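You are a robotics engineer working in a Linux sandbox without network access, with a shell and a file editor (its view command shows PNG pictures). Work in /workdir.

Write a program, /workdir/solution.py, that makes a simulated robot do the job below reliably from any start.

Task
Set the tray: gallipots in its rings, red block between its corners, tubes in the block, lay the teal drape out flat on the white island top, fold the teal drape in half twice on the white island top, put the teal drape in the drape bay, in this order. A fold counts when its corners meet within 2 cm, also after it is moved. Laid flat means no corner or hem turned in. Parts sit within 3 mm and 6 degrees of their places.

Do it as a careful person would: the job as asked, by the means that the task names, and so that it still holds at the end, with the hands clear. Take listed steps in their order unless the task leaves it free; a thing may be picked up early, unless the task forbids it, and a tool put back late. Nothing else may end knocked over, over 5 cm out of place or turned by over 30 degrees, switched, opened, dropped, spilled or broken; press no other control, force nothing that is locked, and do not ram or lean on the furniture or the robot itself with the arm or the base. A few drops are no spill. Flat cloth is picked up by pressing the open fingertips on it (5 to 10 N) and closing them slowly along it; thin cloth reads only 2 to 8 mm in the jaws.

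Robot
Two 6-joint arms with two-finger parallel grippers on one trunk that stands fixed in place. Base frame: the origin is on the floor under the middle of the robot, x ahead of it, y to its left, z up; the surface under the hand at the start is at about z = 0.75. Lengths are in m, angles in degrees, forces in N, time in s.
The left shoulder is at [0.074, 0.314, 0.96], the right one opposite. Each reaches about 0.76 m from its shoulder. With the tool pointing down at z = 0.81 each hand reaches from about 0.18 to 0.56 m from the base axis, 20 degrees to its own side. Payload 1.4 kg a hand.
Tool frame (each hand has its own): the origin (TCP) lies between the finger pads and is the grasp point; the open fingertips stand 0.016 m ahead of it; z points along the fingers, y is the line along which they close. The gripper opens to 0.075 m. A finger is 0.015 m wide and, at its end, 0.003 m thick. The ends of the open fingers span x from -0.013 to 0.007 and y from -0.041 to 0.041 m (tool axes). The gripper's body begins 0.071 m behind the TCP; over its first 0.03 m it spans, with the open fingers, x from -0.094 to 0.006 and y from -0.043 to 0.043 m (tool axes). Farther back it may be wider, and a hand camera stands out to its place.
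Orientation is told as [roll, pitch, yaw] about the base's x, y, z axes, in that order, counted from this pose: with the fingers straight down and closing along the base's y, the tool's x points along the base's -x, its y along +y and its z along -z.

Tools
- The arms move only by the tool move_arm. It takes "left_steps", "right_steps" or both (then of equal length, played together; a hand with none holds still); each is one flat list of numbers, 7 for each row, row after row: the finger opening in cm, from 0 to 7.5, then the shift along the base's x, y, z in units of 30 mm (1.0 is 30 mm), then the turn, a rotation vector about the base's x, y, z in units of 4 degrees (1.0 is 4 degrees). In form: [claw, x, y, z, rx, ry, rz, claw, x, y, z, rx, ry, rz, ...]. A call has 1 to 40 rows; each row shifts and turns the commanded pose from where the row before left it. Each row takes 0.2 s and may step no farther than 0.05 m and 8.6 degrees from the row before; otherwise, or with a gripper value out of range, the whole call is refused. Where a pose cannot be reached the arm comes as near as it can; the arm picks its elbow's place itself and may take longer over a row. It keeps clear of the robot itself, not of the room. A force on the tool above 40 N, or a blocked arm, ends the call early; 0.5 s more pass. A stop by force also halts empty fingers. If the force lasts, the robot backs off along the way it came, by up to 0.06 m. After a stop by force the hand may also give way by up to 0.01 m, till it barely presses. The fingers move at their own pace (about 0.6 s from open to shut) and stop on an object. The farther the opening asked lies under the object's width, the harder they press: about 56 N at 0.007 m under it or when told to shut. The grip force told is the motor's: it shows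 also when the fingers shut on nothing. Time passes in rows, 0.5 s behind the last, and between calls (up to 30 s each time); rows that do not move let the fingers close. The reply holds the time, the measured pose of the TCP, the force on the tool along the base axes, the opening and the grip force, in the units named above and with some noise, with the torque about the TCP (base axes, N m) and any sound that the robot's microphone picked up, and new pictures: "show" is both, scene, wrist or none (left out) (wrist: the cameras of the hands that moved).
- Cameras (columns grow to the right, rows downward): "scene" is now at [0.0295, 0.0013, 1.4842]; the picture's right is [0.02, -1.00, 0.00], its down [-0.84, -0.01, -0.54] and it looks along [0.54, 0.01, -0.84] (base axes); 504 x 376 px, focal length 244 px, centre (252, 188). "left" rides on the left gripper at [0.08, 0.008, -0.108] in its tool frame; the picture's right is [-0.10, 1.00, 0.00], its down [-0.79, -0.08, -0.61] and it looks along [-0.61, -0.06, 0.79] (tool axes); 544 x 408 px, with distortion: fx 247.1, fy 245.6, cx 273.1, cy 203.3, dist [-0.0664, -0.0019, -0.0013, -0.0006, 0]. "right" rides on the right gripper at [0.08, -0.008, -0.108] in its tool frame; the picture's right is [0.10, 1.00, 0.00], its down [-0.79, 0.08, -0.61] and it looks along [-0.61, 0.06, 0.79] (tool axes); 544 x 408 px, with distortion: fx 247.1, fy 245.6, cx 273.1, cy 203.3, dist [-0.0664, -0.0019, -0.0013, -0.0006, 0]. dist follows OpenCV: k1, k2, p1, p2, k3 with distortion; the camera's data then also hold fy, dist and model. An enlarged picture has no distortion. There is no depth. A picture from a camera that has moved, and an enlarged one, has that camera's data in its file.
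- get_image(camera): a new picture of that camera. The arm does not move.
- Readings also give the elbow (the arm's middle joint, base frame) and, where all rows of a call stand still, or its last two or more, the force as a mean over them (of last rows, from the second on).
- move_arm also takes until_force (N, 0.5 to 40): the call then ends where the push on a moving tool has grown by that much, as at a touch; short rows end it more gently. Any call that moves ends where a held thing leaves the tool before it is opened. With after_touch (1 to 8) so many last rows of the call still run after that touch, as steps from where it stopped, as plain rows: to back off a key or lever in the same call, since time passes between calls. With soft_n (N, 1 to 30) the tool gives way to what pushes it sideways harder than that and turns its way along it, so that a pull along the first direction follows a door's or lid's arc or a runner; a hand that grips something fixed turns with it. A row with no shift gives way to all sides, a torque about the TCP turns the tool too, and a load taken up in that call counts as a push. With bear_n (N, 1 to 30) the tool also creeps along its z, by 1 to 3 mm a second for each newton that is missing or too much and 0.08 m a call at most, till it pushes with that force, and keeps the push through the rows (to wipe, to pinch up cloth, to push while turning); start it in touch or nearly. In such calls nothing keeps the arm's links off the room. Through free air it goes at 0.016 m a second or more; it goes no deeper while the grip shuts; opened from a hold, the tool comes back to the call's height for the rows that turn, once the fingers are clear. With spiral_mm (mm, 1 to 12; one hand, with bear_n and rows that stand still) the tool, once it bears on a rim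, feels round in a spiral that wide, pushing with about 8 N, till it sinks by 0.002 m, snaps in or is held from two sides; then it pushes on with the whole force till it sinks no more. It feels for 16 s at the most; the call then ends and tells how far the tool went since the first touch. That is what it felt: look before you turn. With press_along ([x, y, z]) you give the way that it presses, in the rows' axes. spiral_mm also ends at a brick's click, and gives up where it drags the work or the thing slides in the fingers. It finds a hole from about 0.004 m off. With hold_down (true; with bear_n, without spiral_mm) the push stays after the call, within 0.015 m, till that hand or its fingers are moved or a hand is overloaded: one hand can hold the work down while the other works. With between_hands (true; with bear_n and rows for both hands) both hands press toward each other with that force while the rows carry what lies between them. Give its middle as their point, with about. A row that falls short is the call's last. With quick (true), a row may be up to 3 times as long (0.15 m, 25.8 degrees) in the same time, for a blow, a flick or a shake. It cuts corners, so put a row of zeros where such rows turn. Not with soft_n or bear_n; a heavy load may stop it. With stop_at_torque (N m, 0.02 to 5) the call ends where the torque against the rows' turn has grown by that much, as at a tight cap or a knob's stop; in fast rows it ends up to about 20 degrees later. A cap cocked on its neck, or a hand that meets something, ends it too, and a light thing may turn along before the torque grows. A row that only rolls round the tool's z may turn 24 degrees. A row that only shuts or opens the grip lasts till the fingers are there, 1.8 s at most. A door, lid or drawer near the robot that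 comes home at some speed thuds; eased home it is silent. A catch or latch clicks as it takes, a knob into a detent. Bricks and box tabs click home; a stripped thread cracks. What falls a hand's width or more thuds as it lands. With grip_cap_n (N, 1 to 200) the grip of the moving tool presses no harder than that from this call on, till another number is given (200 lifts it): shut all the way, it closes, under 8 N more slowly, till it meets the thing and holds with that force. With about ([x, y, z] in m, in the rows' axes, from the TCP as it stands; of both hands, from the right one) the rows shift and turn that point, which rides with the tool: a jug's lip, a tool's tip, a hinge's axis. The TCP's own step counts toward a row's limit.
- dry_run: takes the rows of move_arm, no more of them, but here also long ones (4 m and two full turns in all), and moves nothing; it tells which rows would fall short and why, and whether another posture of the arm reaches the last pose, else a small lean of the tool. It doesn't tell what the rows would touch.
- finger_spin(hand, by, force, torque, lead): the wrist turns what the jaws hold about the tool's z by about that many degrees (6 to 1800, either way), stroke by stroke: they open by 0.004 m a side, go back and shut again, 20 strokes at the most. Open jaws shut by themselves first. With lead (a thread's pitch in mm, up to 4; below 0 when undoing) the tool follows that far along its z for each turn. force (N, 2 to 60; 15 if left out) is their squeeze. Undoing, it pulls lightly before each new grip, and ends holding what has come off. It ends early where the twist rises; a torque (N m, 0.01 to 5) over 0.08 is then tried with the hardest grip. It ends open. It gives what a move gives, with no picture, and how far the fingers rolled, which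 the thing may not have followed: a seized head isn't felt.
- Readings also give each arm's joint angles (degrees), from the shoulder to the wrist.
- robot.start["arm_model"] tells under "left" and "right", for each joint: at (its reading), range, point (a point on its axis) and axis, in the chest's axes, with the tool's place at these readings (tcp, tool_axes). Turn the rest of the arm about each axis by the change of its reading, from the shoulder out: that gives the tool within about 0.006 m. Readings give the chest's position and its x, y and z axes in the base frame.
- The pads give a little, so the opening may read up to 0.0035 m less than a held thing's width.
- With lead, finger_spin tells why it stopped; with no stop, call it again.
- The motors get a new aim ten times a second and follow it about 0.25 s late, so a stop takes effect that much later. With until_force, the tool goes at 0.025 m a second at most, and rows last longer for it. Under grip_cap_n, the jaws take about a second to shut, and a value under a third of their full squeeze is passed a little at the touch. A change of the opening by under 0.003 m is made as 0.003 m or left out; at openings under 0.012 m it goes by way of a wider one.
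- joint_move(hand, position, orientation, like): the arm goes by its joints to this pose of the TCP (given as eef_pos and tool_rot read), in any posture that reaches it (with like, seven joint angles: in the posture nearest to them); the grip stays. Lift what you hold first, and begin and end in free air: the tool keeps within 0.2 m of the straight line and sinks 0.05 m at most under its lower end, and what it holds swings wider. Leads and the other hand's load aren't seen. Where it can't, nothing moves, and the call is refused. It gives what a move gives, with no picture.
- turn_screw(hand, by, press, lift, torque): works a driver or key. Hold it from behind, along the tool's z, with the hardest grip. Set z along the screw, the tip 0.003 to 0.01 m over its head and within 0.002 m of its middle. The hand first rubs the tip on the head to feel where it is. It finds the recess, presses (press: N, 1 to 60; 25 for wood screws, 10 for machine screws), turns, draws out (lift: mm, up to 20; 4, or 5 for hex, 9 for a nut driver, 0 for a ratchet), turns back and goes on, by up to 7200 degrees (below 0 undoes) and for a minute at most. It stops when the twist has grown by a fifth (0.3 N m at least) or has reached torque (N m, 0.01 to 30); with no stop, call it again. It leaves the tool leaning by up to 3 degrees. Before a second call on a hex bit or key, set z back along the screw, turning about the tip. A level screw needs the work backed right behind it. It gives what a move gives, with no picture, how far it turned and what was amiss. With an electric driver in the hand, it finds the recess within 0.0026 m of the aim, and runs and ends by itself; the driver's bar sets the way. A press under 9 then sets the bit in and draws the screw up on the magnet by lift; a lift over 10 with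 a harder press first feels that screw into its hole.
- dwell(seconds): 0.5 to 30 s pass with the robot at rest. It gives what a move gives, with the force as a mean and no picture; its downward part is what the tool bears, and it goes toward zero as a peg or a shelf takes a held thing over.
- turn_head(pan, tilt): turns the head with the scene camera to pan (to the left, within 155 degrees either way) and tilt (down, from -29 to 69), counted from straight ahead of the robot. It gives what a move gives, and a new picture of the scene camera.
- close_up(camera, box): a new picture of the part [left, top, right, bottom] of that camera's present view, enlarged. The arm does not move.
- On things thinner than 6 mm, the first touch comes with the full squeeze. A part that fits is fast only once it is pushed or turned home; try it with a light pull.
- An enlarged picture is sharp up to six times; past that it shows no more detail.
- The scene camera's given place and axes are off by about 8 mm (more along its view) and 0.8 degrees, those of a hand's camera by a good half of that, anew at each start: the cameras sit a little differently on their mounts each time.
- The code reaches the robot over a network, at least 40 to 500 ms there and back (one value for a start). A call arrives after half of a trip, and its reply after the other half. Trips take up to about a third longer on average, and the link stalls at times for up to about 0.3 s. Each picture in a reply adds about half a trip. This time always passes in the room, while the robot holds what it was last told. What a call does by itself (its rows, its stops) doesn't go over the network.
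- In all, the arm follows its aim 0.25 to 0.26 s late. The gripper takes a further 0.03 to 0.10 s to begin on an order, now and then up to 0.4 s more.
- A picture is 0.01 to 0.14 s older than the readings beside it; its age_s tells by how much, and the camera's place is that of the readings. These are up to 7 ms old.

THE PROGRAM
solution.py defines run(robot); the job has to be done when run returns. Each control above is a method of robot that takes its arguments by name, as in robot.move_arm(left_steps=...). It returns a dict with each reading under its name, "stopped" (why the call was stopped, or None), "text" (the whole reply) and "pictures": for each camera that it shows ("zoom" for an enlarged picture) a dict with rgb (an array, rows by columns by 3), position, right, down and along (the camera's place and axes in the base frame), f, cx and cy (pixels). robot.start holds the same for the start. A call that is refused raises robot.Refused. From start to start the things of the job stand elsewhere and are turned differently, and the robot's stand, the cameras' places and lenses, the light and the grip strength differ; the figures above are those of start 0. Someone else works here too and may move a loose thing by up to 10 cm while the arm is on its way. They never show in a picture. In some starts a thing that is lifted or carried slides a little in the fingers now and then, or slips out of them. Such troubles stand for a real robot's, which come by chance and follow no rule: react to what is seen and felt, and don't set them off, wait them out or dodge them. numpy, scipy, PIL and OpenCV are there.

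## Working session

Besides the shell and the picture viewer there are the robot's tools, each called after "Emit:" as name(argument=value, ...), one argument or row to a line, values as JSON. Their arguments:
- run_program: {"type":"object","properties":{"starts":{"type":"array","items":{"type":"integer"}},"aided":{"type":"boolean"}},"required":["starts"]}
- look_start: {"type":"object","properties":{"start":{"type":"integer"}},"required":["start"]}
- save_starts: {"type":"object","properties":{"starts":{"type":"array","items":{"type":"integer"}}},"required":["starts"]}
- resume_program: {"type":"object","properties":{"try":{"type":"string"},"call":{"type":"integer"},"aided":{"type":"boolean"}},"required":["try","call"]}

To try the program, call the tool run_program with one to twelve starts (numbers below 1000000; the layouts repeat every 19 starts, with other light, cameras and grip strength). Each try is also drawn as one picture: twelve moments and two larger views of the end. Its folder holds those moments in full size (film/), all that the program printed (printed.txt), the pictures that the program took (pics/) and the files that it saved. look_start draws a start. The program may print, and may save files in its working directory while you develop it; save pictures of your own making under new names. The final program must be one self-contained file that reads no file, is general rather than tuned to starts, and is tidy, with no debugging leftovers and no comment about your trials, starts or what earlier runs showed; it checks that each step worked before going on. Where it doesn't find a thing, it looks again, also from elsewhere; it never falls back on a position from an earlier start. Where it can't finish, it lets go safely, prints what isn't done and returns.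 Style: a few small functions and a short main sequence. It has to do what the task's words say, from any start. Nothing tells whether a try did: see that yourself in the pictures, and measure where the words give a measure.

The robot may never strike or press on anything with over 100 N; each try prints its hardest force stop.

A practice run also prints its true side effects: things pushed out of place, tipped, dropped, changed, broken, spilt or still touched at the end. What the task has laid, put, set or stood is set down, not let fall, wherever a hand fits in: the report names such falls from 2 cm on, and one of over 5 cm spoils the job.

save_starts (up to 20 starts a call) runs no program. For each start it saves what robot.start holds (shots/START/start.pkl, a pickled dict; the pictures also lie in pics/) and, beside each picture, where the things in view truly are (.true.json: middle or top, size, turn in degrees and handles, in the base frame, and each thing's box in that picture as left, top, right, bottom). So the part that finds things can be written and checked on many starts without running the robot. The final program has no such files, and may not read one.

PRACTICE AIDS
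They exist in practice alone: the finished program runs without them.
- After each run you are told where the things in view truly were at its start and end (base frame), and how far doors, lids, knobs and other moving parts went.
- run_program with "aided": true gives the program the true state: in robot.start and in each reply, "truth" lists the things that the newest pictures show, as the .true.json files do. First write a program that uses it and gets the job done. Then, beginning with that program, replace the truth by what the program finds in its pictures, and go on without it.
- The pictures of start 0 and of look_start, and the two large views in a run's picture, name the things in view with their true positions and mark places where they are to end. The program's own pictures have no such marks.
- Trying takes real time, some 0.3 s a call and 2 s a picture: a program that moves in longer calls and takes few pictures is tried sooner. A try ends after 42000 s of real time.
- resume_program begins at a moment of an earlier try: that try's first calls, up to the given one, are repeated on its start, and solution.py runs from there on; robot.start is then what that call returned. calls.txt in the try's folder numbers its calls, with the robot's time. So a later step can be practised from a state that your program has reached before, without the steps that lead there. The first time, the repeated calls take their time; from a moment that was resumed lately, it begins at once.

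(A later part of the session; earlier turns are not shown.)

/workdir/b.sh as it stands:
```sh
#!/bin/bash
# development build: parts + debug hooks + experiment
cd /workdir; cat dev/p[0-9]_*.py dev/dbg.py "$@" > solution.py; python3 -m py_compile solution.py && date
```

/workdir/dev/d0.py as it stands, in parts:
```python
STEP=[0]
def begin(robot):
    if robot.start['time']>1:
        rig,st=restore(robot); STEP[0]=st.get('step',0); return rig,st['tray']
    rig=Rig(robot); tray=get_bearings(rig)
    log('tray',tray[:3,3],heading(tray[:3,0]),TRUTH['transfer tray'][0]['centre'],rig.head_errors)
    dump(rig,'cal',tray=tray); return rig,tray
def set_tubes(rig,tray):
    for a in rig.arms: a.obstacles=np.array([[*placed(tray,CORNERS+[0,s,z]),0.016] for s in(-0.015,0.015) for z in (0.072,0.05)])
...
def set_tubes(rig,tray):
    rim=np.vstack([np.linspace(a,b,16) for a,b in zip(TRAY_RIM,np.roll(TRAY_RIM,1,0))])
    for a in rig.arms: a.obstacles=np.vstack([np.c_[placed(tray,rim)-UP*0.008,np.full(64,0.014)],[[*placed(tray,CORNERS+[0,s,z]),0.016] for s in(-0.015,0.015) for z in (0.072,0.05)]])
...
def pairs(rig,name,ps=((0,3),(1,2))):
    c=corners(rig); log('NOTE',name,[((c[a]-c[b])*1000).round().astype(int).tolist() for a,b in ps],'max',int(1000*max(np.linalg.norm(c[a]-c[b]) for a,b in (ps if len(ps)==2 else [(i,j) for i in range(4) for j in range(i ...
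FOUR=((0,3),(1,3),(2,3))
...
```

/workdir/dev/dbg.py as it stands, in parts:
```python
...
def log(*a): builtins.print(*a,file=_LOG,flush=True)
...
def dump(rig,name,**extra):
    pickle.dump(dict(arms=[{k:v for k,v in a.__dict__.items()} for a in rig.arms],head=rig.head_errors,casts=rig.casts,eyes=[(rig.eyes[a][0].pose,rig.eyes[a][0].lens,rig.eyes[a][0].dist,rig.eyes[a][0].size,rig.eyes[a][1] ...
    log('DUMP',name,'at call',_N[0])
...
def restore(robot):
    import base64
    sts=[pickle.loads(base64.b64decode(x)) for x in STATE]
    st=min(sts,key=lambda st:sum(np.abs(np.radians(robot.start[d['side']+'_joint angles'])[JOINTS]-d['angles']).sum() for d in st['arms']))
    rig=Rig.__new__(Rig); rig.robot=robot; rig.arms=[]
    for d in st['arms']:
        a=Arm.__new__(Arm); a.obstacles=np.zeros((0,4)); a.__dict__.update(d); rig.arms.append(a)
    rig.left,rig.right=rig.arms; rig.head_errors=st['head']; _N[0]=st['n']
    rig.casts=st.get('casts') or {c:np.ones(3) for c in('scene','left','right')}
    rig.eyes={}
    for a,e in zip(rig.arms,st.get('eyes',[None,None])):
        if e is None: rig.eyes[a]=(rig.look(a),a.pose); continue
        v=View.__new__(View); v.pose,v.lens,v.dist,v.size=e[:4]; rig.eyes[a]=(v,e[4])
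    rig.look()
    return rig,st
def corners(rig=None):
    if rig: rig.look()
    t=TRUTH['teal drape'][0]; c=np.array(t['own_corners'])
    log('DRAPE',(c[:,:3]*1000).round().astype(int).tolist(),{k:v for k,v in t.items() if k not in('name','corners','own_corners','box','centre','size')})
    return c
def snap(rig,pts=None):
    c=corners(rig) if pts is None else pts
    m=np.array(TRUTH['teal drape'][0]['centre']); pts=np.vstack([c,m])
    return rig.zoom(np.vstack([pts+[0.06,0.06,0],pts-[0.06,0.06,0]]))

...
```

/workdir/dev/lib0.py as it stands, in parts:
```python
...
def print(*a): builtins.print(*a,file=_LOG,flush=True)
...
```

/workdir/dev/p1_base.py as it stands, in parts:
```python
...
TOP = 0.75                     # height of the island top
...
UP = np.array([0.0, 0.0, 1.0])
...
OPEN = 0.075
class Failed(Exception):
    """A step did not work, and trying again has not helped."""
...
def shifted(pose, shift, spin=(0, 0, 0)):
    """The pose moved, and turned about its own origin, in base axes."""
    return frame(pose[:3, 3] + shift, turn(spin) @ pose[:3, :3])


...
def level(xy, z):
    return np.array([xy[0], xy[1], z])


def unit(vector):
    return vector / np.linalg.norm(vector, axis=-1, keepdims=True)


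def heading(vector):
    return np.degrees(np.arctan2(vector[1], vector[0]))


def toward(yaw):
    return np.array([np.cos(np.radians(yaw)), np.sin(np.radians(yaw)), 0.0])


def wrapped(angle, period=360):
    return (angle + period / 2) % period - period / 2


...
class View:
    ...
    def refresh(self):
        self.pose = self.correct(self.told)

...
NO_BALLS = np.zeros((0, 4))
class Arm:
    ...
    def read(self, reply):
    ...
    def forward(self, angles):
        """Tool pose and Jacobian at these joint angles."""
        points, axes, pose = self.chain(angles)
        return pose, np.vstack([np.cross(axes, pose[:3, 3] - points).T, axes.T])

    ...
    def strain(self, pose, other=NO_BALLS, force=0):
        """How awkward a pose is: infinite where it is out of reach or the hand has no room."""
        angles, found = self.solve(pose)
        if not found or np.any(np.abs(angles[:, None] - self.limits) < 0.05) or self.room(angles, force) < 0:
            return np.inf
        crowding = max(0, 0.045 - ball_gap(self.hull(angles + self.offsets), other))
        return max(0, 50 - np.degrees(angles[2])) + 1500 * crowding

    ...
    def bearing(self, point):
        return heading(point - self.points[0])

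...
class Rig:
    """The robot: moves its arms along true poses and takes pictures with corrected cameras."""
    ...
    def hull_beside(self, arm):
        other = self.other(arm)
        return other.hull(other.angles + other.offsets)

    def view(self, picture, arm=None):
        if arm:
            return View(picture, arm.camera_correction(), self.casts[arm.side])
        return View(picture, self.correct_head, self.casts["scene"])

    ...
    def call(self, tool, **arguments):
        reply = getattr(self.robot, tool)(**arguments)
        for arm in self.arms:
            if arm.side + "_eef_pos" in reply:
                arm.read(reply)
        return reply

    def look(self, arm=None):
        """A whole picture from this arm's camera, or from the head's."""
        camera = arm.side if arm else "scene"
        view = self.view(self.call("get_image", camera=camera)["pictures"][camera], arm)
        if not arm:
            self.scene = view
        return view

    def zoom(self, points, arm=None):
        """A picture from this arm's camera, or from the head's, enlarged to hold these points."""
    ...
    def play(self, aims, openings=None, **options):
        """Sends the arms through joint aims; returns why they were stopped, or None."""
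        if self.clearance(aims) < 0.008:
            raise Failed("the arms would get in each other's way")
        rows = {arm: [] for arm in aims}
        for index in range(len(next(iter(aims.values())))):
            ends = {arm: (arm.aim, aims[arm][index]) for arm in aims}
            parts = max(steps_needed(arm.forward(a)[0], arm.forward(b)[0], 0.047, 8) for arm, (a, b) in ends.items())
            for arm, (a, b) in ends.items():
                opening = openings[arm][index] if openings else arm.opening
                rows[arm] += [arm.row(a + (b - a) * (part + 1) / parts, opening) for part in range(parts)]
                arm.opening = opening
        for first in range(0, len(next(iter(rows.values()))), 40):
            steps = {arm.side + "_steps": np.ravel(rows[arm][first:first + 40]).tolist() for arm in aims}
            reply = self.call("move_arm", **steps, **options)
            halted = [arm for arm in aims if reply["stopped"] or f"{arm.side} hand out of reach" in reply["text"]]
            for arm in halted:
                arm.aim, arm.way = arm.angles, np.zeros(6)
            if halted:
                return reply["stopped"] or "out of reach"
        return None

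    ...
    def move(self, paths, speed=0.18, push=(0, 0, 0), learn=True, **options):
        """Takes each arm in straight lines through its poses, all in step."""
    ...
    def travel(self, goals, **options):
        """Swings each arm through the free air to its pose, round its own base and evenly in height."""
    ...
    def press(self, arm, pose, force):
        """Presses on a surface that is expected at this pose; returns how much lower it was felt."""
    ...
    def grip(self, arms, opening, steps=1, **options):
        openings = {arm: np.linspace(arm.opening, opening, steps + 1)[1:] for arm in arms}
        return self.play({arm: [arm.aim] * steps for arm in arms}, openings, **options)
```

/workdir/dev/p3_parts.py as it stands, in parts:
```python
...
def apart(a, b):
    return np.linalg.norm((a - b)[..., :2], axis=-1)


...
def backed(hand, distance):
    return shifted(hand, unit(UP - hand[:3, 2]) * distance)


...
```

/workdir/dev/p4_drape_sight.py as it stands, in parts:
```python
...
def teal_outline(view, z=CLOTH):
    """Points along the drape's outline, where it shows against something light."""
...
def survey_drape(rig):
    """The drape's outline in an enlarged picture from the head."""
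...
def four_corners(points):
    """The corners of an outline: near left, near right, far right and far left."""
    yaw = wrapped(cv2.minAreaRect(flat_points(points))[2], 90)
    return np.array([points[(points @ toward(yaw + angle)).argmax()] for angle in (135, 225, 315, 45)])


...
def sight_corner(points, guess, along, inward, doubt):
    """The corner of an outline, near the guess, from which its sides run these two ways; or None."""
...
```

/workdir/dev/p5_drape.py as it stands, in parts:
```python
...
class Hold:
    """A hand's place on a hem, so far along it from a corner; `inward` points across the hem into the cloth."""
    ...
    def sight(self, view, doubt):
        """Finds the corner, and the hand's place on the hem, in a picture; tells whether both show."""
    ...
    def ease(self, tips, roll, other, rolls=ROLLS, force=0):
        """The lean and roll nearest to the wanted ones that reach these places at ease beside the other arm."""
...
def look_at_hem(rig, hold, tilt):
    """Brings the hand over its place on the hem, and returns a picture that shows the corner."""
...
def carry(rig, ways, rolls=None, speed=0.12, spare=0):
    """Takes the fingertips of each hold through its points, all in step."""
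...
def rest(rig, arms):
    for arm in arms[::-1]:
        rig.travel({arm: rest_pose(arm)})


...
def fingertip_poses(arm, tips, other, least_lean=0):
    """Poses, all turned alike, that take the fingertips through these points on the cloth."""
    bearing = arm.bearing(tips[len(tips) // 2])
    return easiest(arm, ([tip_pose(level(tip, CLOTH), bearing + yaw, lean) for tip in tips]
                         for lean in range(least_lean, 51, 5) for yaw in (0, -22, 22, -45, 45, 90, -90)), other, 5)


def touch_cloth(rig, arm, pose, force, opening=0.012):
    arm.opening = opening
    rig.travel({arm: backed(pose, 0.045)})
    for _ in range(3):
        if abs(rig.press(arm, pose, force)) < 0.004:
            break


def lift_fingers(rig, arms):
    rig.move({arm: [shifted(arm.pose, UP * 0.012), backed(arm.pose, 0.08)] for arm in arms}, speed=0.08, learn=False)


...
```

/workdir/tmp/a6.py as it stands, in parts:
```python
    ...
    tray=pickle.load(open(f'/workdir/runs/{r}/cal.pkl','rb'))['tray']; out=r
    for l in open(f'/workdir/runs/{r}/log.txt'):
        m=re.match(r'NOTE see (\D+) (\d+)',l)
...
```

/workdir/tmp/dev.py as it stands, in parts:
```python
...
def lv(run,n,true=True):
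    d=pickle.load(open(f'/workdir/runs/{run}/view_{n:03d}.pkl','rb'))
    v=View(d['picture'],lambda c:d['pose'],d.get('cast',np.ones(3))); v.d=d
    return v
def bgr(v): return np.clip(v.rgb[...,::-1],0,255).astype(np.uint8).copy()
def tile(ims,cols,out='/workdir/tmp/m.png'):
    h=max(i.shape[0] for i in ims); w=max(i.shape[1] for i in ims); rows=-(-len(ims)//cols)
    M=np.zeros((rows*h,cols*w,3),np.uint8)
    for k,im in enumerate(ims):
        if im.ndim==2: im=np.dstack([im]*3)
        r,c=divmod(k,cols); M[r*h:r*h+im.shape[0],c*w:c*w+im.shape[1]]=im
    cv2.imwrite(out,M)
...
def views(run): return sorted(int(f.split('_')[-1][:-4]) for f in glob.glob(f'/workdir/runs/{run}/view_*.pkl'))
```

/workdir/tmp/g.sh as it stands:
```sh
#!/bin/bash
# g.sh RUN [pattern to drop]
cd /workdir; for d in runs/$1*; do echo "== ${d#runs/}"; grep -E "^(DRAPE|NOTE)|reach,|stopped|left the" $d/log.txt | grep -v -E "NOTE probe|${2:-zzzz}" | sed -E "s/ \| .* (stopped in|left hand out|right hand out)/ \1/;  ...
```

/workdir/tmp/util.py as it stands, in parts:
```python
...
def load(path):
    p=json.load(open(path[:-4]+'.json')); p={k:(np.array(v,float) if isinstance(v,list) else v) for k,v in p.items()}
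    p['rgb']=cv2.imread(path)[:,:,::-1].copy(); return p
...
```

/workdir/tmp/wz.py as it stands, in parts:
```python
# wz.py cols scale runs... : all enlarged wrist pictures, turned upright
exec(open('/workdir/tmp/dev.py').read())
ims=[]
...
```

```bash
cd /workdir && cat > r.sh <<'EOF'
#!/bin/bash
# resume build: r.sh 065_2:fold1,065_0:flat files...
cd /workdir; python3 - "$1" <<'PY'
import sys,base64,pickle,re
L=[]
for item in sys.argv[1].split(','):
    r,d=item.split(':'); r=r.replace('_','_start')
    st=pickle.load(open(f'runs/{r}/{d}.pkl','rb')); st['name']=d
    st['time']=float(re.search(rf"^#{st['n']} \S+ t=([0-9.]+)",open(f'runs/{r}/log.txt').read(),re.M).group(1)) if re.search(rf"^#{st['n']} \S+ t=([0-9.]+)",open(f'runs/{r}/log.txt').read(),re.M) else 0
    L.append(base64.b64encode(pickle.dumps(st))); print(r,d,'call',st['n'],st['time'])
open('tmp/state.py','w').write(f'STATE={L!r}\n')
PY
shift; ./b.sh tmp/state.py "$@"
EOF
python3 - <<'EOF'
p='dev/dbg.py'; s=open(p).read()
s=s.replace("for d in st['arms']))\n    rig=Rig.__new__","for d in st['arms'])+abs(st['time']-robot.start['time'])*(0.01 if st['time'] else 0))\n    rig=Rig.__new__")
open(p,'w').write(s)
p='dev/d0.py'; s=open(p).read()
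s=s.replace("STEP=[0]\n","STEP=[0]; AT=['start']\n").replace("STEP[0]=st.get('step',0);","STEP[0]=st.get('step',0); AT[0]=st['name'];")
open(p,'w').write(s)
p='dev/p1_base.py'; s=open(p).read()
s=s.replace("""        rows = {arm: [] for arm in aims}
""","""        rows, longest = {arm: [] for arm in aims}, (0.14, 24) if options.get("quick") else (0.047, 8)
""").replace("arm.forward(b)[0], 0.047, 8) for arm","arm.forward(b)[0], *longest) for arm")
open(p,'w').write(s)
EOF
cat > dev/x0.py <<'EOF'
def best_hold(rig,arm,tips,inward,roll,force=5):
    best=None
    for side in (1,-1):
        h=Hold(arm,tips[0],np.cross(UP,inward),0,inward,side)
        try: lean,_=h.ease(tips,roll,rig.hull_beside(arm),[roll],force)
        except Failed: continue
        cost=abs(lean)+max(arm.strain(h.pose(t,lean,roll)) for t in tips)+abs(wrapped(heading(inward)+90*side-arm.bearing(tips[0])))/10
        if best is None or cost<best[0]: best=(cost,h,lean)
    if best is None: raise Failed('out of reach')
    return best[1:]
def land(rig,arm,pose,force,opening):
    arm.opening=opening; rig.travel({arm:backed(pose,0.05)})
    for _ in range(3):
        if abs(rig.press(arm,pose,force))<0.004: break
def stroke(rig,arm,anchor,way,z,length=0.07,force=5,tilt=-1.5,pat=True,first=0.012):
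    anchor=level(anchor,z); h,lean=best_hold(rig,arm,[anchor,anchor+way*length/2],-way,tilt)
    land(rig,arm,h.pose(anchor+way*first/2,lean,tilt),force,first)
    ws=np.linspace(first,length,9)[1:]
    poses=[h.pose(anchor+way*w/2-UP*np.sin(np.radians(tilt))*w/2,lean,tilt) for w in ws]
    rig.play({arm:arm.aims(poses,-force*UP)},{arm:ws})
    if pat: rig.move({arm:[h.pose(anchor+way*length/2+UP*0.003,lean,5)]},push=-force*UP)
    lift_fingers(rig,[arm]); rest(rig,[arm])
def pat(rig,arm,p,force=8):
    touch_cloth(rig,arm,fingertip_poses(arm,[p],rig.hull_beside(arm))[0],force); lift_fingers(rig,[arm]); rest(rig,[arm])
def local_corner(rig,arm,guess,a,b):
    """outline corner in the arm's own frame; a, b = ways of its sides"""
    tip=level(guess+(a+b)*0.02,TOP); h,lean=best_hold(rig,arm,[tip],unit(a+b),0)
    arm.opening=OPEN; rig.travel({arm:backed(h.pose(tip,lean,0),0.08)})
    c=sight_corner(teal_outline(rig.look(arm)),guess,a,b,0.04)
    rig.zoom(guess+(a+b)*0.015+np.array([[.05,.05,0],[-.05,-.05,0],[.05,-.05,0],[-.05,.05,0]]),arm)
    log('NOTE local',None if c is None else ((c-guess)*1000).round()); return guess if c is None else c
def pinch_move(rig,arm,p,line,shift,z,opening=0.04,force=8):
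    p=level(p,z); h,lean=best_hold(rig,arm,[p,p+shift],-line,0,force)
    pose=h.pose(p,lean,0); land(rig,arm,pose,force,opening)
    ws=np.r_[np.arange(opening-0.006,0.0115,-0.006),0]
    rig.play({arm:arm.aims([pose]*len(ws),-force*UP)},{arm:ws})
    rig.move({arm:[shifted(pose,UP*0.012),shifted(pose,shift+UP*0.012)]},speed=0.04,learn=False); log('NOTE pinch',arm.width); corners(rig)
    rig.press(arm,shifted(pose,shift),3)
    ws=[0.012,0.026,opening]; rig.play({arm:arm.aims([shifted(arm.pose,UP*0.001)]*3,np.zeros(3))},{arm:ws})
    lift_fingers(rig,[arm]); rest(rig,[arm])
def grab_corner(rig,hold,inside=0.014,force=12,opening=0.06):
    arm=hold.arm; arm.opening=opening; view=look_at_hem(rig,hold,0)
    for _ in range(4):
        tip=level(hold.corner+(hold.along+hold.inward)*inside,TOP)
        lean,_=hold.ease([tip],0,rig.hull_beside(arm),[0],force)
        lower=rig.press(arm,hold.pose(tip,lean,0),force); view.refresh(); hold.sight(view,0.04)
        off=apart(hold.tip,hold.corner+(hold.along+hold.inward)*inside)
        if abs(lower)<0.004 and off<0.004: break
    hold.start=level(hold.tip,TOP); hold.lean=lean; pose=hold.pose(hold.start,lean,0)
    ws=np.r_[np.arange(opening-0.008,0.0115,-0.008),0]
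    if rig.play({arm:arm.aims([pose]*len(ws),-force*UP)},{arm:ws}): rig.grip([arm],0)
    rig.move({arm:[shifted(pose,UP*0.012)]},speed=0.05,learn=False); log('NOTE grab',arm.side,arm.width,'lean',lean,'off',round(off,4))
def dash(rig,holds,steps,rolls):
    aims={}
    for h in holds:
        tips=h.tip+np.cumsum(steps,0)
        aims[h.arm]=h.arm.aims([h.pose(t,*h.ease([t],r,NO_BALLS)) for t,r in zip(tips,rolls)],np.zeros(3))
    rig.play(aims,quick=True)
def zfold(rig,holds,length,tray,held,free,d=0.19,finish=True,c0=None):
    """held/free: truth indices per hold"""
    high=length+0.012; x0=np.mean([h.start[0] for h in holds]); xf=tray[0,3]-0.185+0.025; X=toward(0)
    carry(rig,{h:[h.start+X*0.1+UP*0.17,h.start+X*0.12+UP*high,h.start+X*(xf+0.12+d-x0)+UP*high] for h in holds},[20,50,65])
    rig.call('dwell',seconds=1.5); corners(rig)
    dash(rig,holds,np.array([[-.42*d,0,0],[-.42*d,0,0],[-.16*d,0,-.015],[.02,0,-.09],[.03,0,-.04]]),[60,55,55,50,45])
    c=corners(rig); xf=c[free,0].mean(); half=length/2
    carry(rig,{h:[h.start+X*(xf+half+0.04-x0)+UP*(half-0.03)] for h in holds},[25]); snap(rig); c=corners()
    if not finish: return
    ends={h:h.start+level(c[f]-c0[i],0) for h,i,f in zip(holds,held,free)}
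    carry(rig,{h:e+(half-0.02)*np.array([(0.5,0.68),(0.27,0.44),(0.1,0.24),(0,0.1)])@[X,UP] for h,e in ends.items()},[15,8,0,0],speed=0.1)
    for h in holds: rig.press(h.arm,h.pose(ends[h]+UP*0.003,h.lean,0),4)
    corners(rig)
    rig.play({h.arm:h.arm.aims([shifted(h.arm.pose,UP*0.002)]*3,np.zeros(3)) for h in holds},{h.arm:[0.015,0.03,0.05] for h in holds})
    lift_fingers(rig,rig.arms); rest(rig,rig.arms); snap(rig)
EOF
cat > dev/e29.py <<'EOF'
@guarded
def run(robot):
    rig,tray=begin(robot); set_tubes(rig,tray); L,R=rig.arms
    c=four_corners(survey_drape(rig)); u,v=unit(c[2]+c[3]-c[0]-c[1]),unit(c[0]+c[3]-c[1]-c[2])
    if AT[0]=='fold1':
        pairs(rig,'before')
        for arm,g,b in ((R,c[2],v),(L,c[3],-v)):
            p=local_corner(rig,arm,g,-u,b); w=unit(u-b)
            stroke(rig,arm,p-w*0.078,w,TOP+0.004); pairs(rig,'stroked '+arm.side)
            p=local_corner(rig,arm,g,-u,b); pat(rig,arm,p-w*0.012); pairs(rig,'patted'); local_corner(rig,arm,g,-u,b); rest(rig,[arm])
    if AT[0]=='fold2':
        for k in range(2):
            t=pairs(rig,'before',FOUR); p=local_corner(rig,R,c[2],-u,v)
            out=u*(t@u).max()+v*(t@v).min(); top=p+level(t[2]-out,0); shift=level(t[[0,1,3]].mean(0)-t[2],0)
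            pinch_move(rig,R,top-u*0.04+v*0.03,u,shift,TOP+0.007); snap(rig)
        pairs(rig,'after',FOUR); p=local_corner(rig,R,c[2],-u,v); w=unit(u-v)
        stroke(rig,R,p-w*0.082,w,TOP+0.007); pairs(rig,'stroked',FOUR); snap(rig); local_corner(rig,R,c[2],-u,v)
    if AT[0] in('flat','turned'):
        c0=corners(rig); holds=[Hold(L,c[0],-v,0.014,u,-0.5,lean=25),Hold(R,c[1],v,0.014,u,0.5,lean=10)]
        for h in holds[::-1]: grab_corner(rig,h)
        corners(rig); dump(rig,'held',tray=tray,c0=c0,holds=[{k:x for k,x in h.__dict__.items() if k!='arm'} for h in holds])
        if AT[0]=='flat': zfold(rig,holds,0.412,tray,[0,1],[3,2],c0=c0); pairs(rig,'zfold1')
        else: zfold(rig,holds,0.353,tray,[2,2],[3,3],c0=c0); pairs(rig,'zfold2',FOUR)
        c=four_corners(survey_drape(rig)); local_corner(rig,R,c[1],u,v); rest(rig,[R]); local_corner(rig,L,c[0],u,-v)
EOF
./r.sh 065_2:fold1,065_0:fold1,065_2:fold2,065_10:flat,065_2:turned dev/d0.py dev/x0.py dev/e29.py
```

```text
065_start2 fold1 call 104 0
065_start0 fold1 call 103 0
065_start2 fold2 call 205 0
065_start10 flat call 62 0
065_start2 turned call 120 0
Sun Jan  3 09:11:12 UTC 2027
```

```bash
cd /workdir && sed -n '100,106p' runs/065_start2/calls.txt | cut -c1-150; grep -E "^#10[2-4] " runs/065_start2/log.txt | cut -c1-100; head -3 runs/063_start9/log.txt | cut -c1-100
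```

```text
100 182.3 s move_arm
101 185.5 s move_arm
102 191.6 s move_arm
103 192.7 s turn_head
104 192.7 s close_up
105 193.9 s turn_head
106 193.9 s close_up
#102 move_arm t=191.6 | l n=27 at [0.1717 0.5334 0.9419] err [1.8 3.4 1.8][-0.   0.4 -0.9  0.1  0.  
#103 turn_head t=192.7 {'pan': -6, 'tilt': 58}
#104 close_up t=None {'camera': 'scene', 'box': [240, 159, 381, 264]}
#176 get_image t=None {'camera': 'scene'} taken
#177 get_image t=None {'camera': 'scene'} taken
DRAPE [[436, -314, 754], [447, -294, 752], [426, -286, 766], [439, -306, 751]] {'top_z': 0.784, 'lie
```

```bash
cd /workdir && python3 - <<'EOF'
s=open('r.sh').read(); import re
a=s.index("    st['time']="); b=s.index("    L.append")
s=s[:a]+"    st['time']=float(re.search(rf\"^{st['n']} ([0-9.]+)\",open(f'runs/{r}/calls.txt').read(),re.M).group(1))\n"+s[b:]
open('r.sh','w').write(s)
EOF
./r.sh 065_2:fold1,065_0:fold1,065_2:fold2,065_10:flat,065_2:turned dev/d0.py dev/x0.py dev/e29.py
```

```text
065_start2 fold1 call 104 192.7
065_start0 fold1 call 103 198.9
065_start2 fold2 call 205 355.4
065_start10 flat call 62 133.0
065_start2 turned call 120 229.3
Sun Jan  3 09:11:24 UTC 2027
```

Emit:
resume_program(
  try="065_start10",
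  call=62,
  aided=true,
)

```text
start 10: the program ran to its end; ended at 223 s after 49 calls; force stops 0; side effects: none; picture: runs/066_start10/film.png
truly, at the start (base frame, m): steel gallipot middle [0.323, 0.312, 0.765], turned 144.0 degrees; steel gallipot middle [0.421, 0.3, 0.765], turned -82.0 degrees; red tube block middle [0.497, 0.337, 0.764], turned -100.0 degrees; flushing tube middle [0.571, 0.342, 0.794], turned -99.0 degrees; flushing tube middle [0.615, 0.335, 0.794], turned -99.0 degrees; teal drape middle [0.485, -0.261, 0.756], its own corners [[0.338, -0.164, 0.751], [0.444, -0.501, 0.751], [0.605, -0.347, 0.751], [0.507, -0.026, 0.751]], 47% lying open; white island top top [0.525, -0.215, 0.75], turned -90.0 degrees; drape bay top [0.536, 0.13, 0.754], turned -90.0 degrees; transfer tray middle [0.478, 0.13, 0.76], turned -90.0 degrees; island labels drawer middle [0.41, 0.065, 0.617], slid to 0.0 (shut 0.0, open 0.361); white tube stand middle [0.593, 0.339, 0.763], turned -99.0 degrees
truly, at the end (base frame, m): steel gallipot middle [0.323, 0.312, 0.765], turned 144.0 degrees; steel gallipot middle [0.421, 0.3, 0.765], turned -82.0 degrees; red tube block middle [0.497, 0.337, 0.764], turned -100.0 degrees; flushing tube middle [0.571, 0.342, 0.794], turned -99.0 degrees; flushing tube middle [0.615, 0.335, 0.794], turned -99.0 degrees; teal drape middle [0.393, -0.255, 0.754], its own corners [[0.3, -0.092, 0.761], [0.334, -0.431, 0.763], [0.336, -0.434, 0.751], [0.298, -0.084, 0.751]], 49% lying open; white island top top [0.525, -0.215, 0.75], turned -90.0 degrees; drape bay top [0.536, 0.13, 0.754], turned -90.0 degrees; island labels drawer middle [0.41, 0.065, 0.617], slid to 0.0 (shut 0.0, open 0.361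); transfer tray middle [0.478, 0.13, 0.76], turned -90.0 degrees; island denuding drawer middle [0.41, -0.545, 0.617], slid to 0.0 (shut 0.0, open 0.361)
truly, parts that move: island labels drawer slides from 0 (shut) to 361 (open) mm: 0 at the start, 0 to 0 on the way, 0 at the end; island denuding drawer slides from 0 (shut) to 361 (open) mm: 0 at the start, 0 to 0 on the way, 0 at the end; island tissue drawer slides from 0 (shut) to 361 (open) mm: 0 at the start, 0 to 0 on the way, 0 at the end; island blocks drawer slides from 0 (shut) to 361 (open) mm: 0 at the start, 0 to 0 on the way, 0 at the end; island third cable flap turns from 0 (shut) to 95 (open) degrees: -0 at the start, -0 to -0 on the way, -0 at the end; island fourth cable flap turns from 0 (shut) to 95 (open) degrees: -0 at the start, -0 to -0 on the way, -0 at the end
```

Emit:
resume_program(
  try="065_start2",
  call=104,
  aided=true,
)

```text
start 2: the program ran to its end; ended at 285 s after 52 calls; force stops 0; side effects: none; picture: runs/067_start2/film.png
truly, at the start (base frame, m): steel gallipot middle [0.286, 0.352, 0.765], turned -104.0 degrees; steel gallipot middle [0.37, 0.327, 0.765], turned -84.0 degrees; red tube block middle [0.484, 0.326, 0.764], turned -111.0 degrees; flushing tube middle [0.573, 0.314, 0.794], turned -62.0 degrees; flushing tube middle [0.612, 0.335, 0.794], turned -62.0 degrees; teal drape middle [0.353, -0.274, 0.756], its own corners [[0.236, -0.142, 0.751], [0.249, -0.494, 0.751], [0.446, -0.39, 0.751], [0.435, -0.053, 0.751]], 48% lying open; white island top top [0.475, -0.215, 0.75], turned -90.0 degrees; drape bay top [0.486, 0.13, 0.754], turned -90.0 degrees; transfer tray middle [0.428, 0.13, 0.76], turned -90.0 degrees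; island labels drawer middle [0.36, 0.065, 0.617], slid to 0.0 (shut 0.0, open 0.361); white tube stand middle [0.593, 0.324, 0.763], turned -62.0 degrees
truly, at the end (base frame, m): steel gallipot middle [0.286, 0.352, 0.765], turned -104.0 degrees; steel gallipot middle [0.37, 0.327, 0.765], turned -84.0 degrees; red tube block middle [0.484, 0.326, 0.764], turned -111.0 degrees; flushing tube middle [0.573, 0.314, 0.794], turned -62.0 degrees; flushing tube middle [0.612, 0.335, 0.794], turned -62.0 degrees; teal drape middle [0.383, -0.246, 0.752], its own corners [[0.474, -0.057, 0.753], [0.49, -0.411, 0.766], [0.493, -0.413, 0.751], [0.463, -0.057, 0.751]], 52% lying open; white island top top [0.475, -0.215, 0.75], turned -90.0 degrees; drape bay top [0.486, 0.13, 0.754], turned -90.0 degrees; island denuding drawer middle [0.36, -0.545, 0.617], slid to 0.0 (shut 0.0, open 0.361)
truly, parts that move: island labels drawer slides from 0 (shut) to 361 (open) mm: 0 at the start, 0 to 0 on the way, 0 at the end; island denuding drawer slides from 0 (shut) to 361 (open) mm: 0 at the start, 0 to 0 on the way, 0 at the end; yellow carry incubator lid turns from 0 (shut) to 95 (open) degrees: -0 at the start, -0 to -0 on the way, -0 at the end; island tissue drawer slides from 0 (shut) to 361 (open) mm: 0 at the start, 0 to 0 on the way, 0 at the end; island blocks drawer slides from 0 (shut) to 361 (open) mm: 0 at the start, 0 to 0 on the way, 0 at the end; island fourth cable flap turns from 0 (shut) to 95 (open) degrees: -0 at the start, -0 to -0 on the way, -0 at the end; island third cable flap turns from 0 (shut) to 95 (open) degrees: -0 at the start, -0 to -0 on the way, -0 at the end
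```

Emit:
resume_program(
  try="065_start2",
  call=120,
  aided=true,
)

```text
start 2: the program ran to its end; ended at 254 s after 16 calls; force stops 0; side effects: et drape is still touched; picture: runs/068_start2/film.png
truly, at the start (base frame, m): steel gallipot middle [0.286, 0.352, 0.765], turned -104.0 degrees; steel gallipot middle [0.37, 0.327, 0.765], turned -84.0 degrees; red tube block middle [0.484, 0.326, 0.764], turned -111.0 degrees; flushing tube middle [0.573, 0.314, 0.794], turned -62.0 degrees; flushing tube middle [0.612, 0.335, 0.794], turned -62.0 degrees; teal drape middle [0.353, -0.274, 0.756], its own corners [[0.236, -0.142, 0.751], [0.249, -0.494, 0.751], [0.446, -0.39, 0.751], [0.435, -0.053, 0.751]], 48% lying open; white island top top [0.475, -0.215, 0.75], turned -90.0 degrees; drape bay top [0.486, 0.13, 0.754], turned -90.0 degrees; transfer tray middle [0.428, 0.13, 0.76], turned -90.0 degrees; island labels drawer middle [0.36, 0.065, 0.617], slid to 0.0 (shut 0.0, open 0.361); white tube stand middle [0.593, 0.324, 0.763], turned -62.0 degrees
truly, at the end (base frame, m): steel gallipot middle [0.286, 0.352, 0.765], turned -104.0 degrees; steel gallipot middle [0.37, 0.327, 0.765], turned -84.0 degrees; flushing tube middle [0.612, 0.335, 0.794], turned -62.0 degrees; teal drape middle [0.427, -0.165, 0.754], its own corners [[0.601, -0.265, 0.754], [0.265, -0.258, 0.783], [0.266, -0.258, 0.767], [0.603, -0.259, 0.751]], 48% lying open; white island top top [0.475, -0.215, 0.75], turned -90.0 degrees; transfer tray middle [0.428, 0.13, 0.76], turned -90.0 degrees; island labels drawer middle [0.36, 0.065, 0.617], slid to 0.0 (shut 0.0, open 0.361); island denuding drawer middle [0.36, -0.545, 0.617],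 slid to 0.0 (shut 0.0, open 0.361)
truly, parts that move: island labels drawer slides from 0 (shut) to 361 (open) mm: 0 at the start, 0 to 0 on the way, 0 at the end; island denuding drawer slides from 0 (shut) to 361 (open) mm: 0 at the start, 0 to 0 on the way, 0 at the end; island blocks drawer slides from 0 (shut) to 361 (open) mm: 0 at the start, 0 to 0 on the way, 0 at the end; island fourth cable flap turns from 0 (shut) to 95 (open) degrees: -0 at the start, -0 to -0 on the way, -0 at the end; island tissue drawer slides from 0 (shut) to 361 (open) mm: 0 at the start, 0 to 0 on the way, 0 at the end
```

Emit:
resume_program(
  try="065_start2",
  call=205,
  aided=true,
)

```text
start 2: the program ran to its end; ended at 434 s after 56 calls; force stops 0; side effects: none; picture: runs/069_start2/film.png
truly, at the start (base frame, m): steel gallipot middle [0.286, 0.352, 0.765], turned -104.0 degrees; steel gallipot middle [0.37, 0.327, 0.765], turned -84.0 degrees; red tube block middle [0.484, 0.326, 0.764], turned -111.0 degrees; flushing tube middle [0.573, 0.314, 0.794], turned -62.0 degrees; flushing tube middle [0.612, 0.335, 0.794], turned -62.0 degrees; teal drape middle [0.353, -0.274, 0.756], its own corners [[0.236, -0.142, 0.751], [0.249, -0.494, 0.751], [0.446, -0.39, 0.751], [0.435, -0.053, 0.751]], 48% lying open; white island top top [0.475, -0.215, 0.75], turned -90.0 degrees; drape bay top [0.486, 0.13, 0.754], turned -90.0 degrees; transfer tray middle [0.428, 0.13, 0.76], turned -90.0 degrees; island labels drawer middle [0.36, 0.065, 0.617], slid to 0.0 (shut 0.0, open 0.361); white tube stand middle [0.593, 0.324, 0.763], turned -62.0 degrees
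truly, at the end (base frame, m): steel gallipot middle [0.286, 0.352, 0.765], turned -104.0 degrees; steel gallipot middle [0.37, 0.327, 0.765], turned -84.0 degrees; red tube block middle [0.484, 0.326, 0.764], turned -111.0 degrees; flushing tube middle [0.573, 0.314, 0.794], turned -62.0 degrees; flushing tube middle [0.612, 0.335, 0.794], turned -62.0 degrees; teal drape middle [0.425, -0.238, 0.757], its own corners [[0.51, -0.328, 0.751], [0.521, -0.336, 0.751], [0.523, -0.33, 0.752], [0.514, -0.313, 0.751]], 25% lying open; white island top top [0.475, -0.215, 0.75], turned -90.0 degrees; drape bay top [0.486, 0.13, 0.754], turned -90.0 degrees; island denuding drawer middle [0.36, -0.545, 0.617], slid to 0.0 (shut 0.0, open 0.361); transfer tray middle [0.428, 0.13, 0.76], turned -90.0 degrees; island labels drawer middle [0.36, 0.065, 0.617], slid to 0.0 (shut 0.0, open 0.361); island fourth cable flap middle [0.808, -0.062, 0.742], turned to -0.0 degrees (shut 0.0, open 95.0)
truly, parts that move: island labels drawer slides from 0 (shut) to 361 (open) mm: 0 at the start, 0 to 0 on the way, 0 at the end; island denuding drawer slides from 0 (shut) to 361 (open) mm: 0 at the start, 0 to 0 on the way, 0 at the end; island fourth cable flap turns from 0 (shut) to 95 (open) degrees: -0 at the start, -0 to -0 on the way, -0 at the end; island blocks drawer slides from 0 (shut) to 361 (open) mm: 0 at the start, 0 to 0 on the way, 0 at the end
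```

```bash
cd /workdir; tmp/g.sh "06[6-9]" "press|clearance|sides"
```

```text
== 066_start10
DRAPE 298 -44 754 296 -391 752 705 -406 751 710 -51 751 .761 .99 
grab right .0021 lean 10 off .0015
grab left .0021 lean 25 off .0037
DRAPE 296 -54 775 300 -382 787 683 -418 751 704 -61 751 .787 .95 
DRAPE 494 -56 1168 476 -377 1164 559 -399 806 539 -54 796 1.182 .12 
DRAPE 355 -54 1027 342 -380 1033 277 -413 751 316 -65 751 1.041 .31 
DRAPE 535 -52 933 533 -380 949 330 -420 751 321 -67 751 .949 .65 
DRAPE 536 -53 934 533 -380 949 330 -420 751 321 -67 751 .949 .65 
DRAPE 320 -76 763 332 -408 776 323 -422 751 315 -67 751 .776 .47 
DRAPE 300 -92 761 334 -431 763 336 -434 751 298 -84 751 .772 .49 
zfold1 2 -8 10 -2 3 12 max 12
local -10. -11. 0. 
local -1. -3. 0. 
== 067_start2
DRAPE 458 -38 754 463 -388 767 468 -390 751 455 -38 751 .769 .51 
before 3 0 3 -5 2 16 max 16
local -6. -0. 0. 
DRAPE 471 -59 754 489 -412 768 492 -414 751 465 -57 751 .768 .52 
stroked right 6 -2 3 -3 2 17 max 17
local 22. -23. 0. 
DRAPE 471 -59 754 491 -412 766 492 -414 751 464 -57 751 .769 .52 
patted 7 -2 3 -1 2 15 max 15
local 22. -24. 0. 
local 17. -21. 0. 
DRAPE 474 -57 753 490 -411 766 493 -413 751 464 -57 751 .769 .52 
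stroked left 10 0 2 -3 2 15 max 15
local 15. -20. 0. 
DRAPE 474 -57 753 490 -411 766 493 -413 751 463 -57 751 .769 .52 
patted 11 0 2 -3 2 15 max 15
local 14. -20. 0. 
== 068_start2
DRAPE 623 -250 754 269 -256 767 269 -262 751 624 -244 751 .768 .51 
grab right .0039 lean 5 off .0036
== 069_start2
DRAPE 455 -300 752 464 -304 751 432 -300 758 460 -287 751 .78 .26 
before -5 -13 1 4 -17 0 -28 -13 7 max 33
local -4. -10. 0. 
pinch .0021
DRAPE 470 -293 754 479 -296 753 426 -298 754 473 -280 751 .786 .25 
DRAPE 476 -288 752 487 -294 751 445 -292 755 478 -275 751 .785 .26 
before -2 -13 1 9 -19 0 -33 -17 4 max 42
local 17. -1. 0. 
pinch .0022
DRAPE 478 -289 751 491 -294 751 483 -297 752 482 -275 751 .797 .23 
DRAPE 478 -290 751 489 -296 751 494 -292 759 481 -275 751 .791 .25 
after -3 -15 0 8 -21 0 13 -17 8 max 22
local 27. -1. 0. 
DRAPE 510 -328 751 521 -336 751 523 -330 752 514 -313 751 .782 .25 
stroked -4 -15 0 7 -23 0 9 -17 1 max 24
DRAPE 510 -328 751 521 -336 751 523 -330 752 514 -313 751 .782 .25 
local None
```

```bash
cd /workdir
tail -5 runs/068_start2/log.txt | cut -c1-250; cat tmp/wz.py; python3 - <<'EOF'
exec(open('/workdir/tmp/dev.py').read())
ims=[]
for run in ('066_start10','067_start2'):
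    for k in views(run):
        v=lv(run,k)
        if v.lens[0,0]>300:
            im=cv2.resize(bgr(v),(440,330),interpolation=cv2.INTER_AREA); cv2.putText(im,f'{run[:3]}#{k}',(3,12),0,0.42,(0,0,255)); ims.append(im)
tile(ims,4)
EOF
```

```text
#134 get_image t=None {'camera': 'left'} taken
#135 move_arm t=253.9 | l n=3 at [ 0.2765 -0.0797  0.8338] err [2.1 1.1 0.2][-0.3 -0.   0.  -0.   0.  -0.3] F[-3.6  4.5  0.7] w=0.0599 g=0.1 
#136 get_image t=None {'camera': 'left'} taken
NOTE clearance -0.024
NOTE FAILED Failed("the arms would get in each other's way") [('run', 1733), ('run', 1844), ('grab_corner', 1797), ('press', 440), ('move', 411), ('play', 376)]
# wz.py cols scale runs... : all enlarged wrist pictures, turned upright
exec(open('/workdir/tmp/dev.py').read())
ims=[]
for r in sys.argv[3:]:
    run=glob.glob(f'/workdir/runs/{r.replace("_","_start")}')[0].split('/')[-1]
    for k in views(run):
        v=lv(run,k)
        if v.lens[0,0]>300 and (v.d['side'] or k==max(x for x in views(run) if lv(run,x).lens[0,0]>300)):
            im=cv2.resize((bgr(v)[::-1,::-1] if v.d['side'] else bgr(v)),None,fx=float(sys.argv[2]),fy=float(sys.argv[2]),interpolation=cv2.INTER_AREA); im=(255*(im/255.)**0.7).astype(np.uint8); cv2.putText(im,f'{r}#{k}',(3,12),0,0.42,(0,0,255)); ims.append(im)
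tile(ims,int(sys.argv[1]))
```

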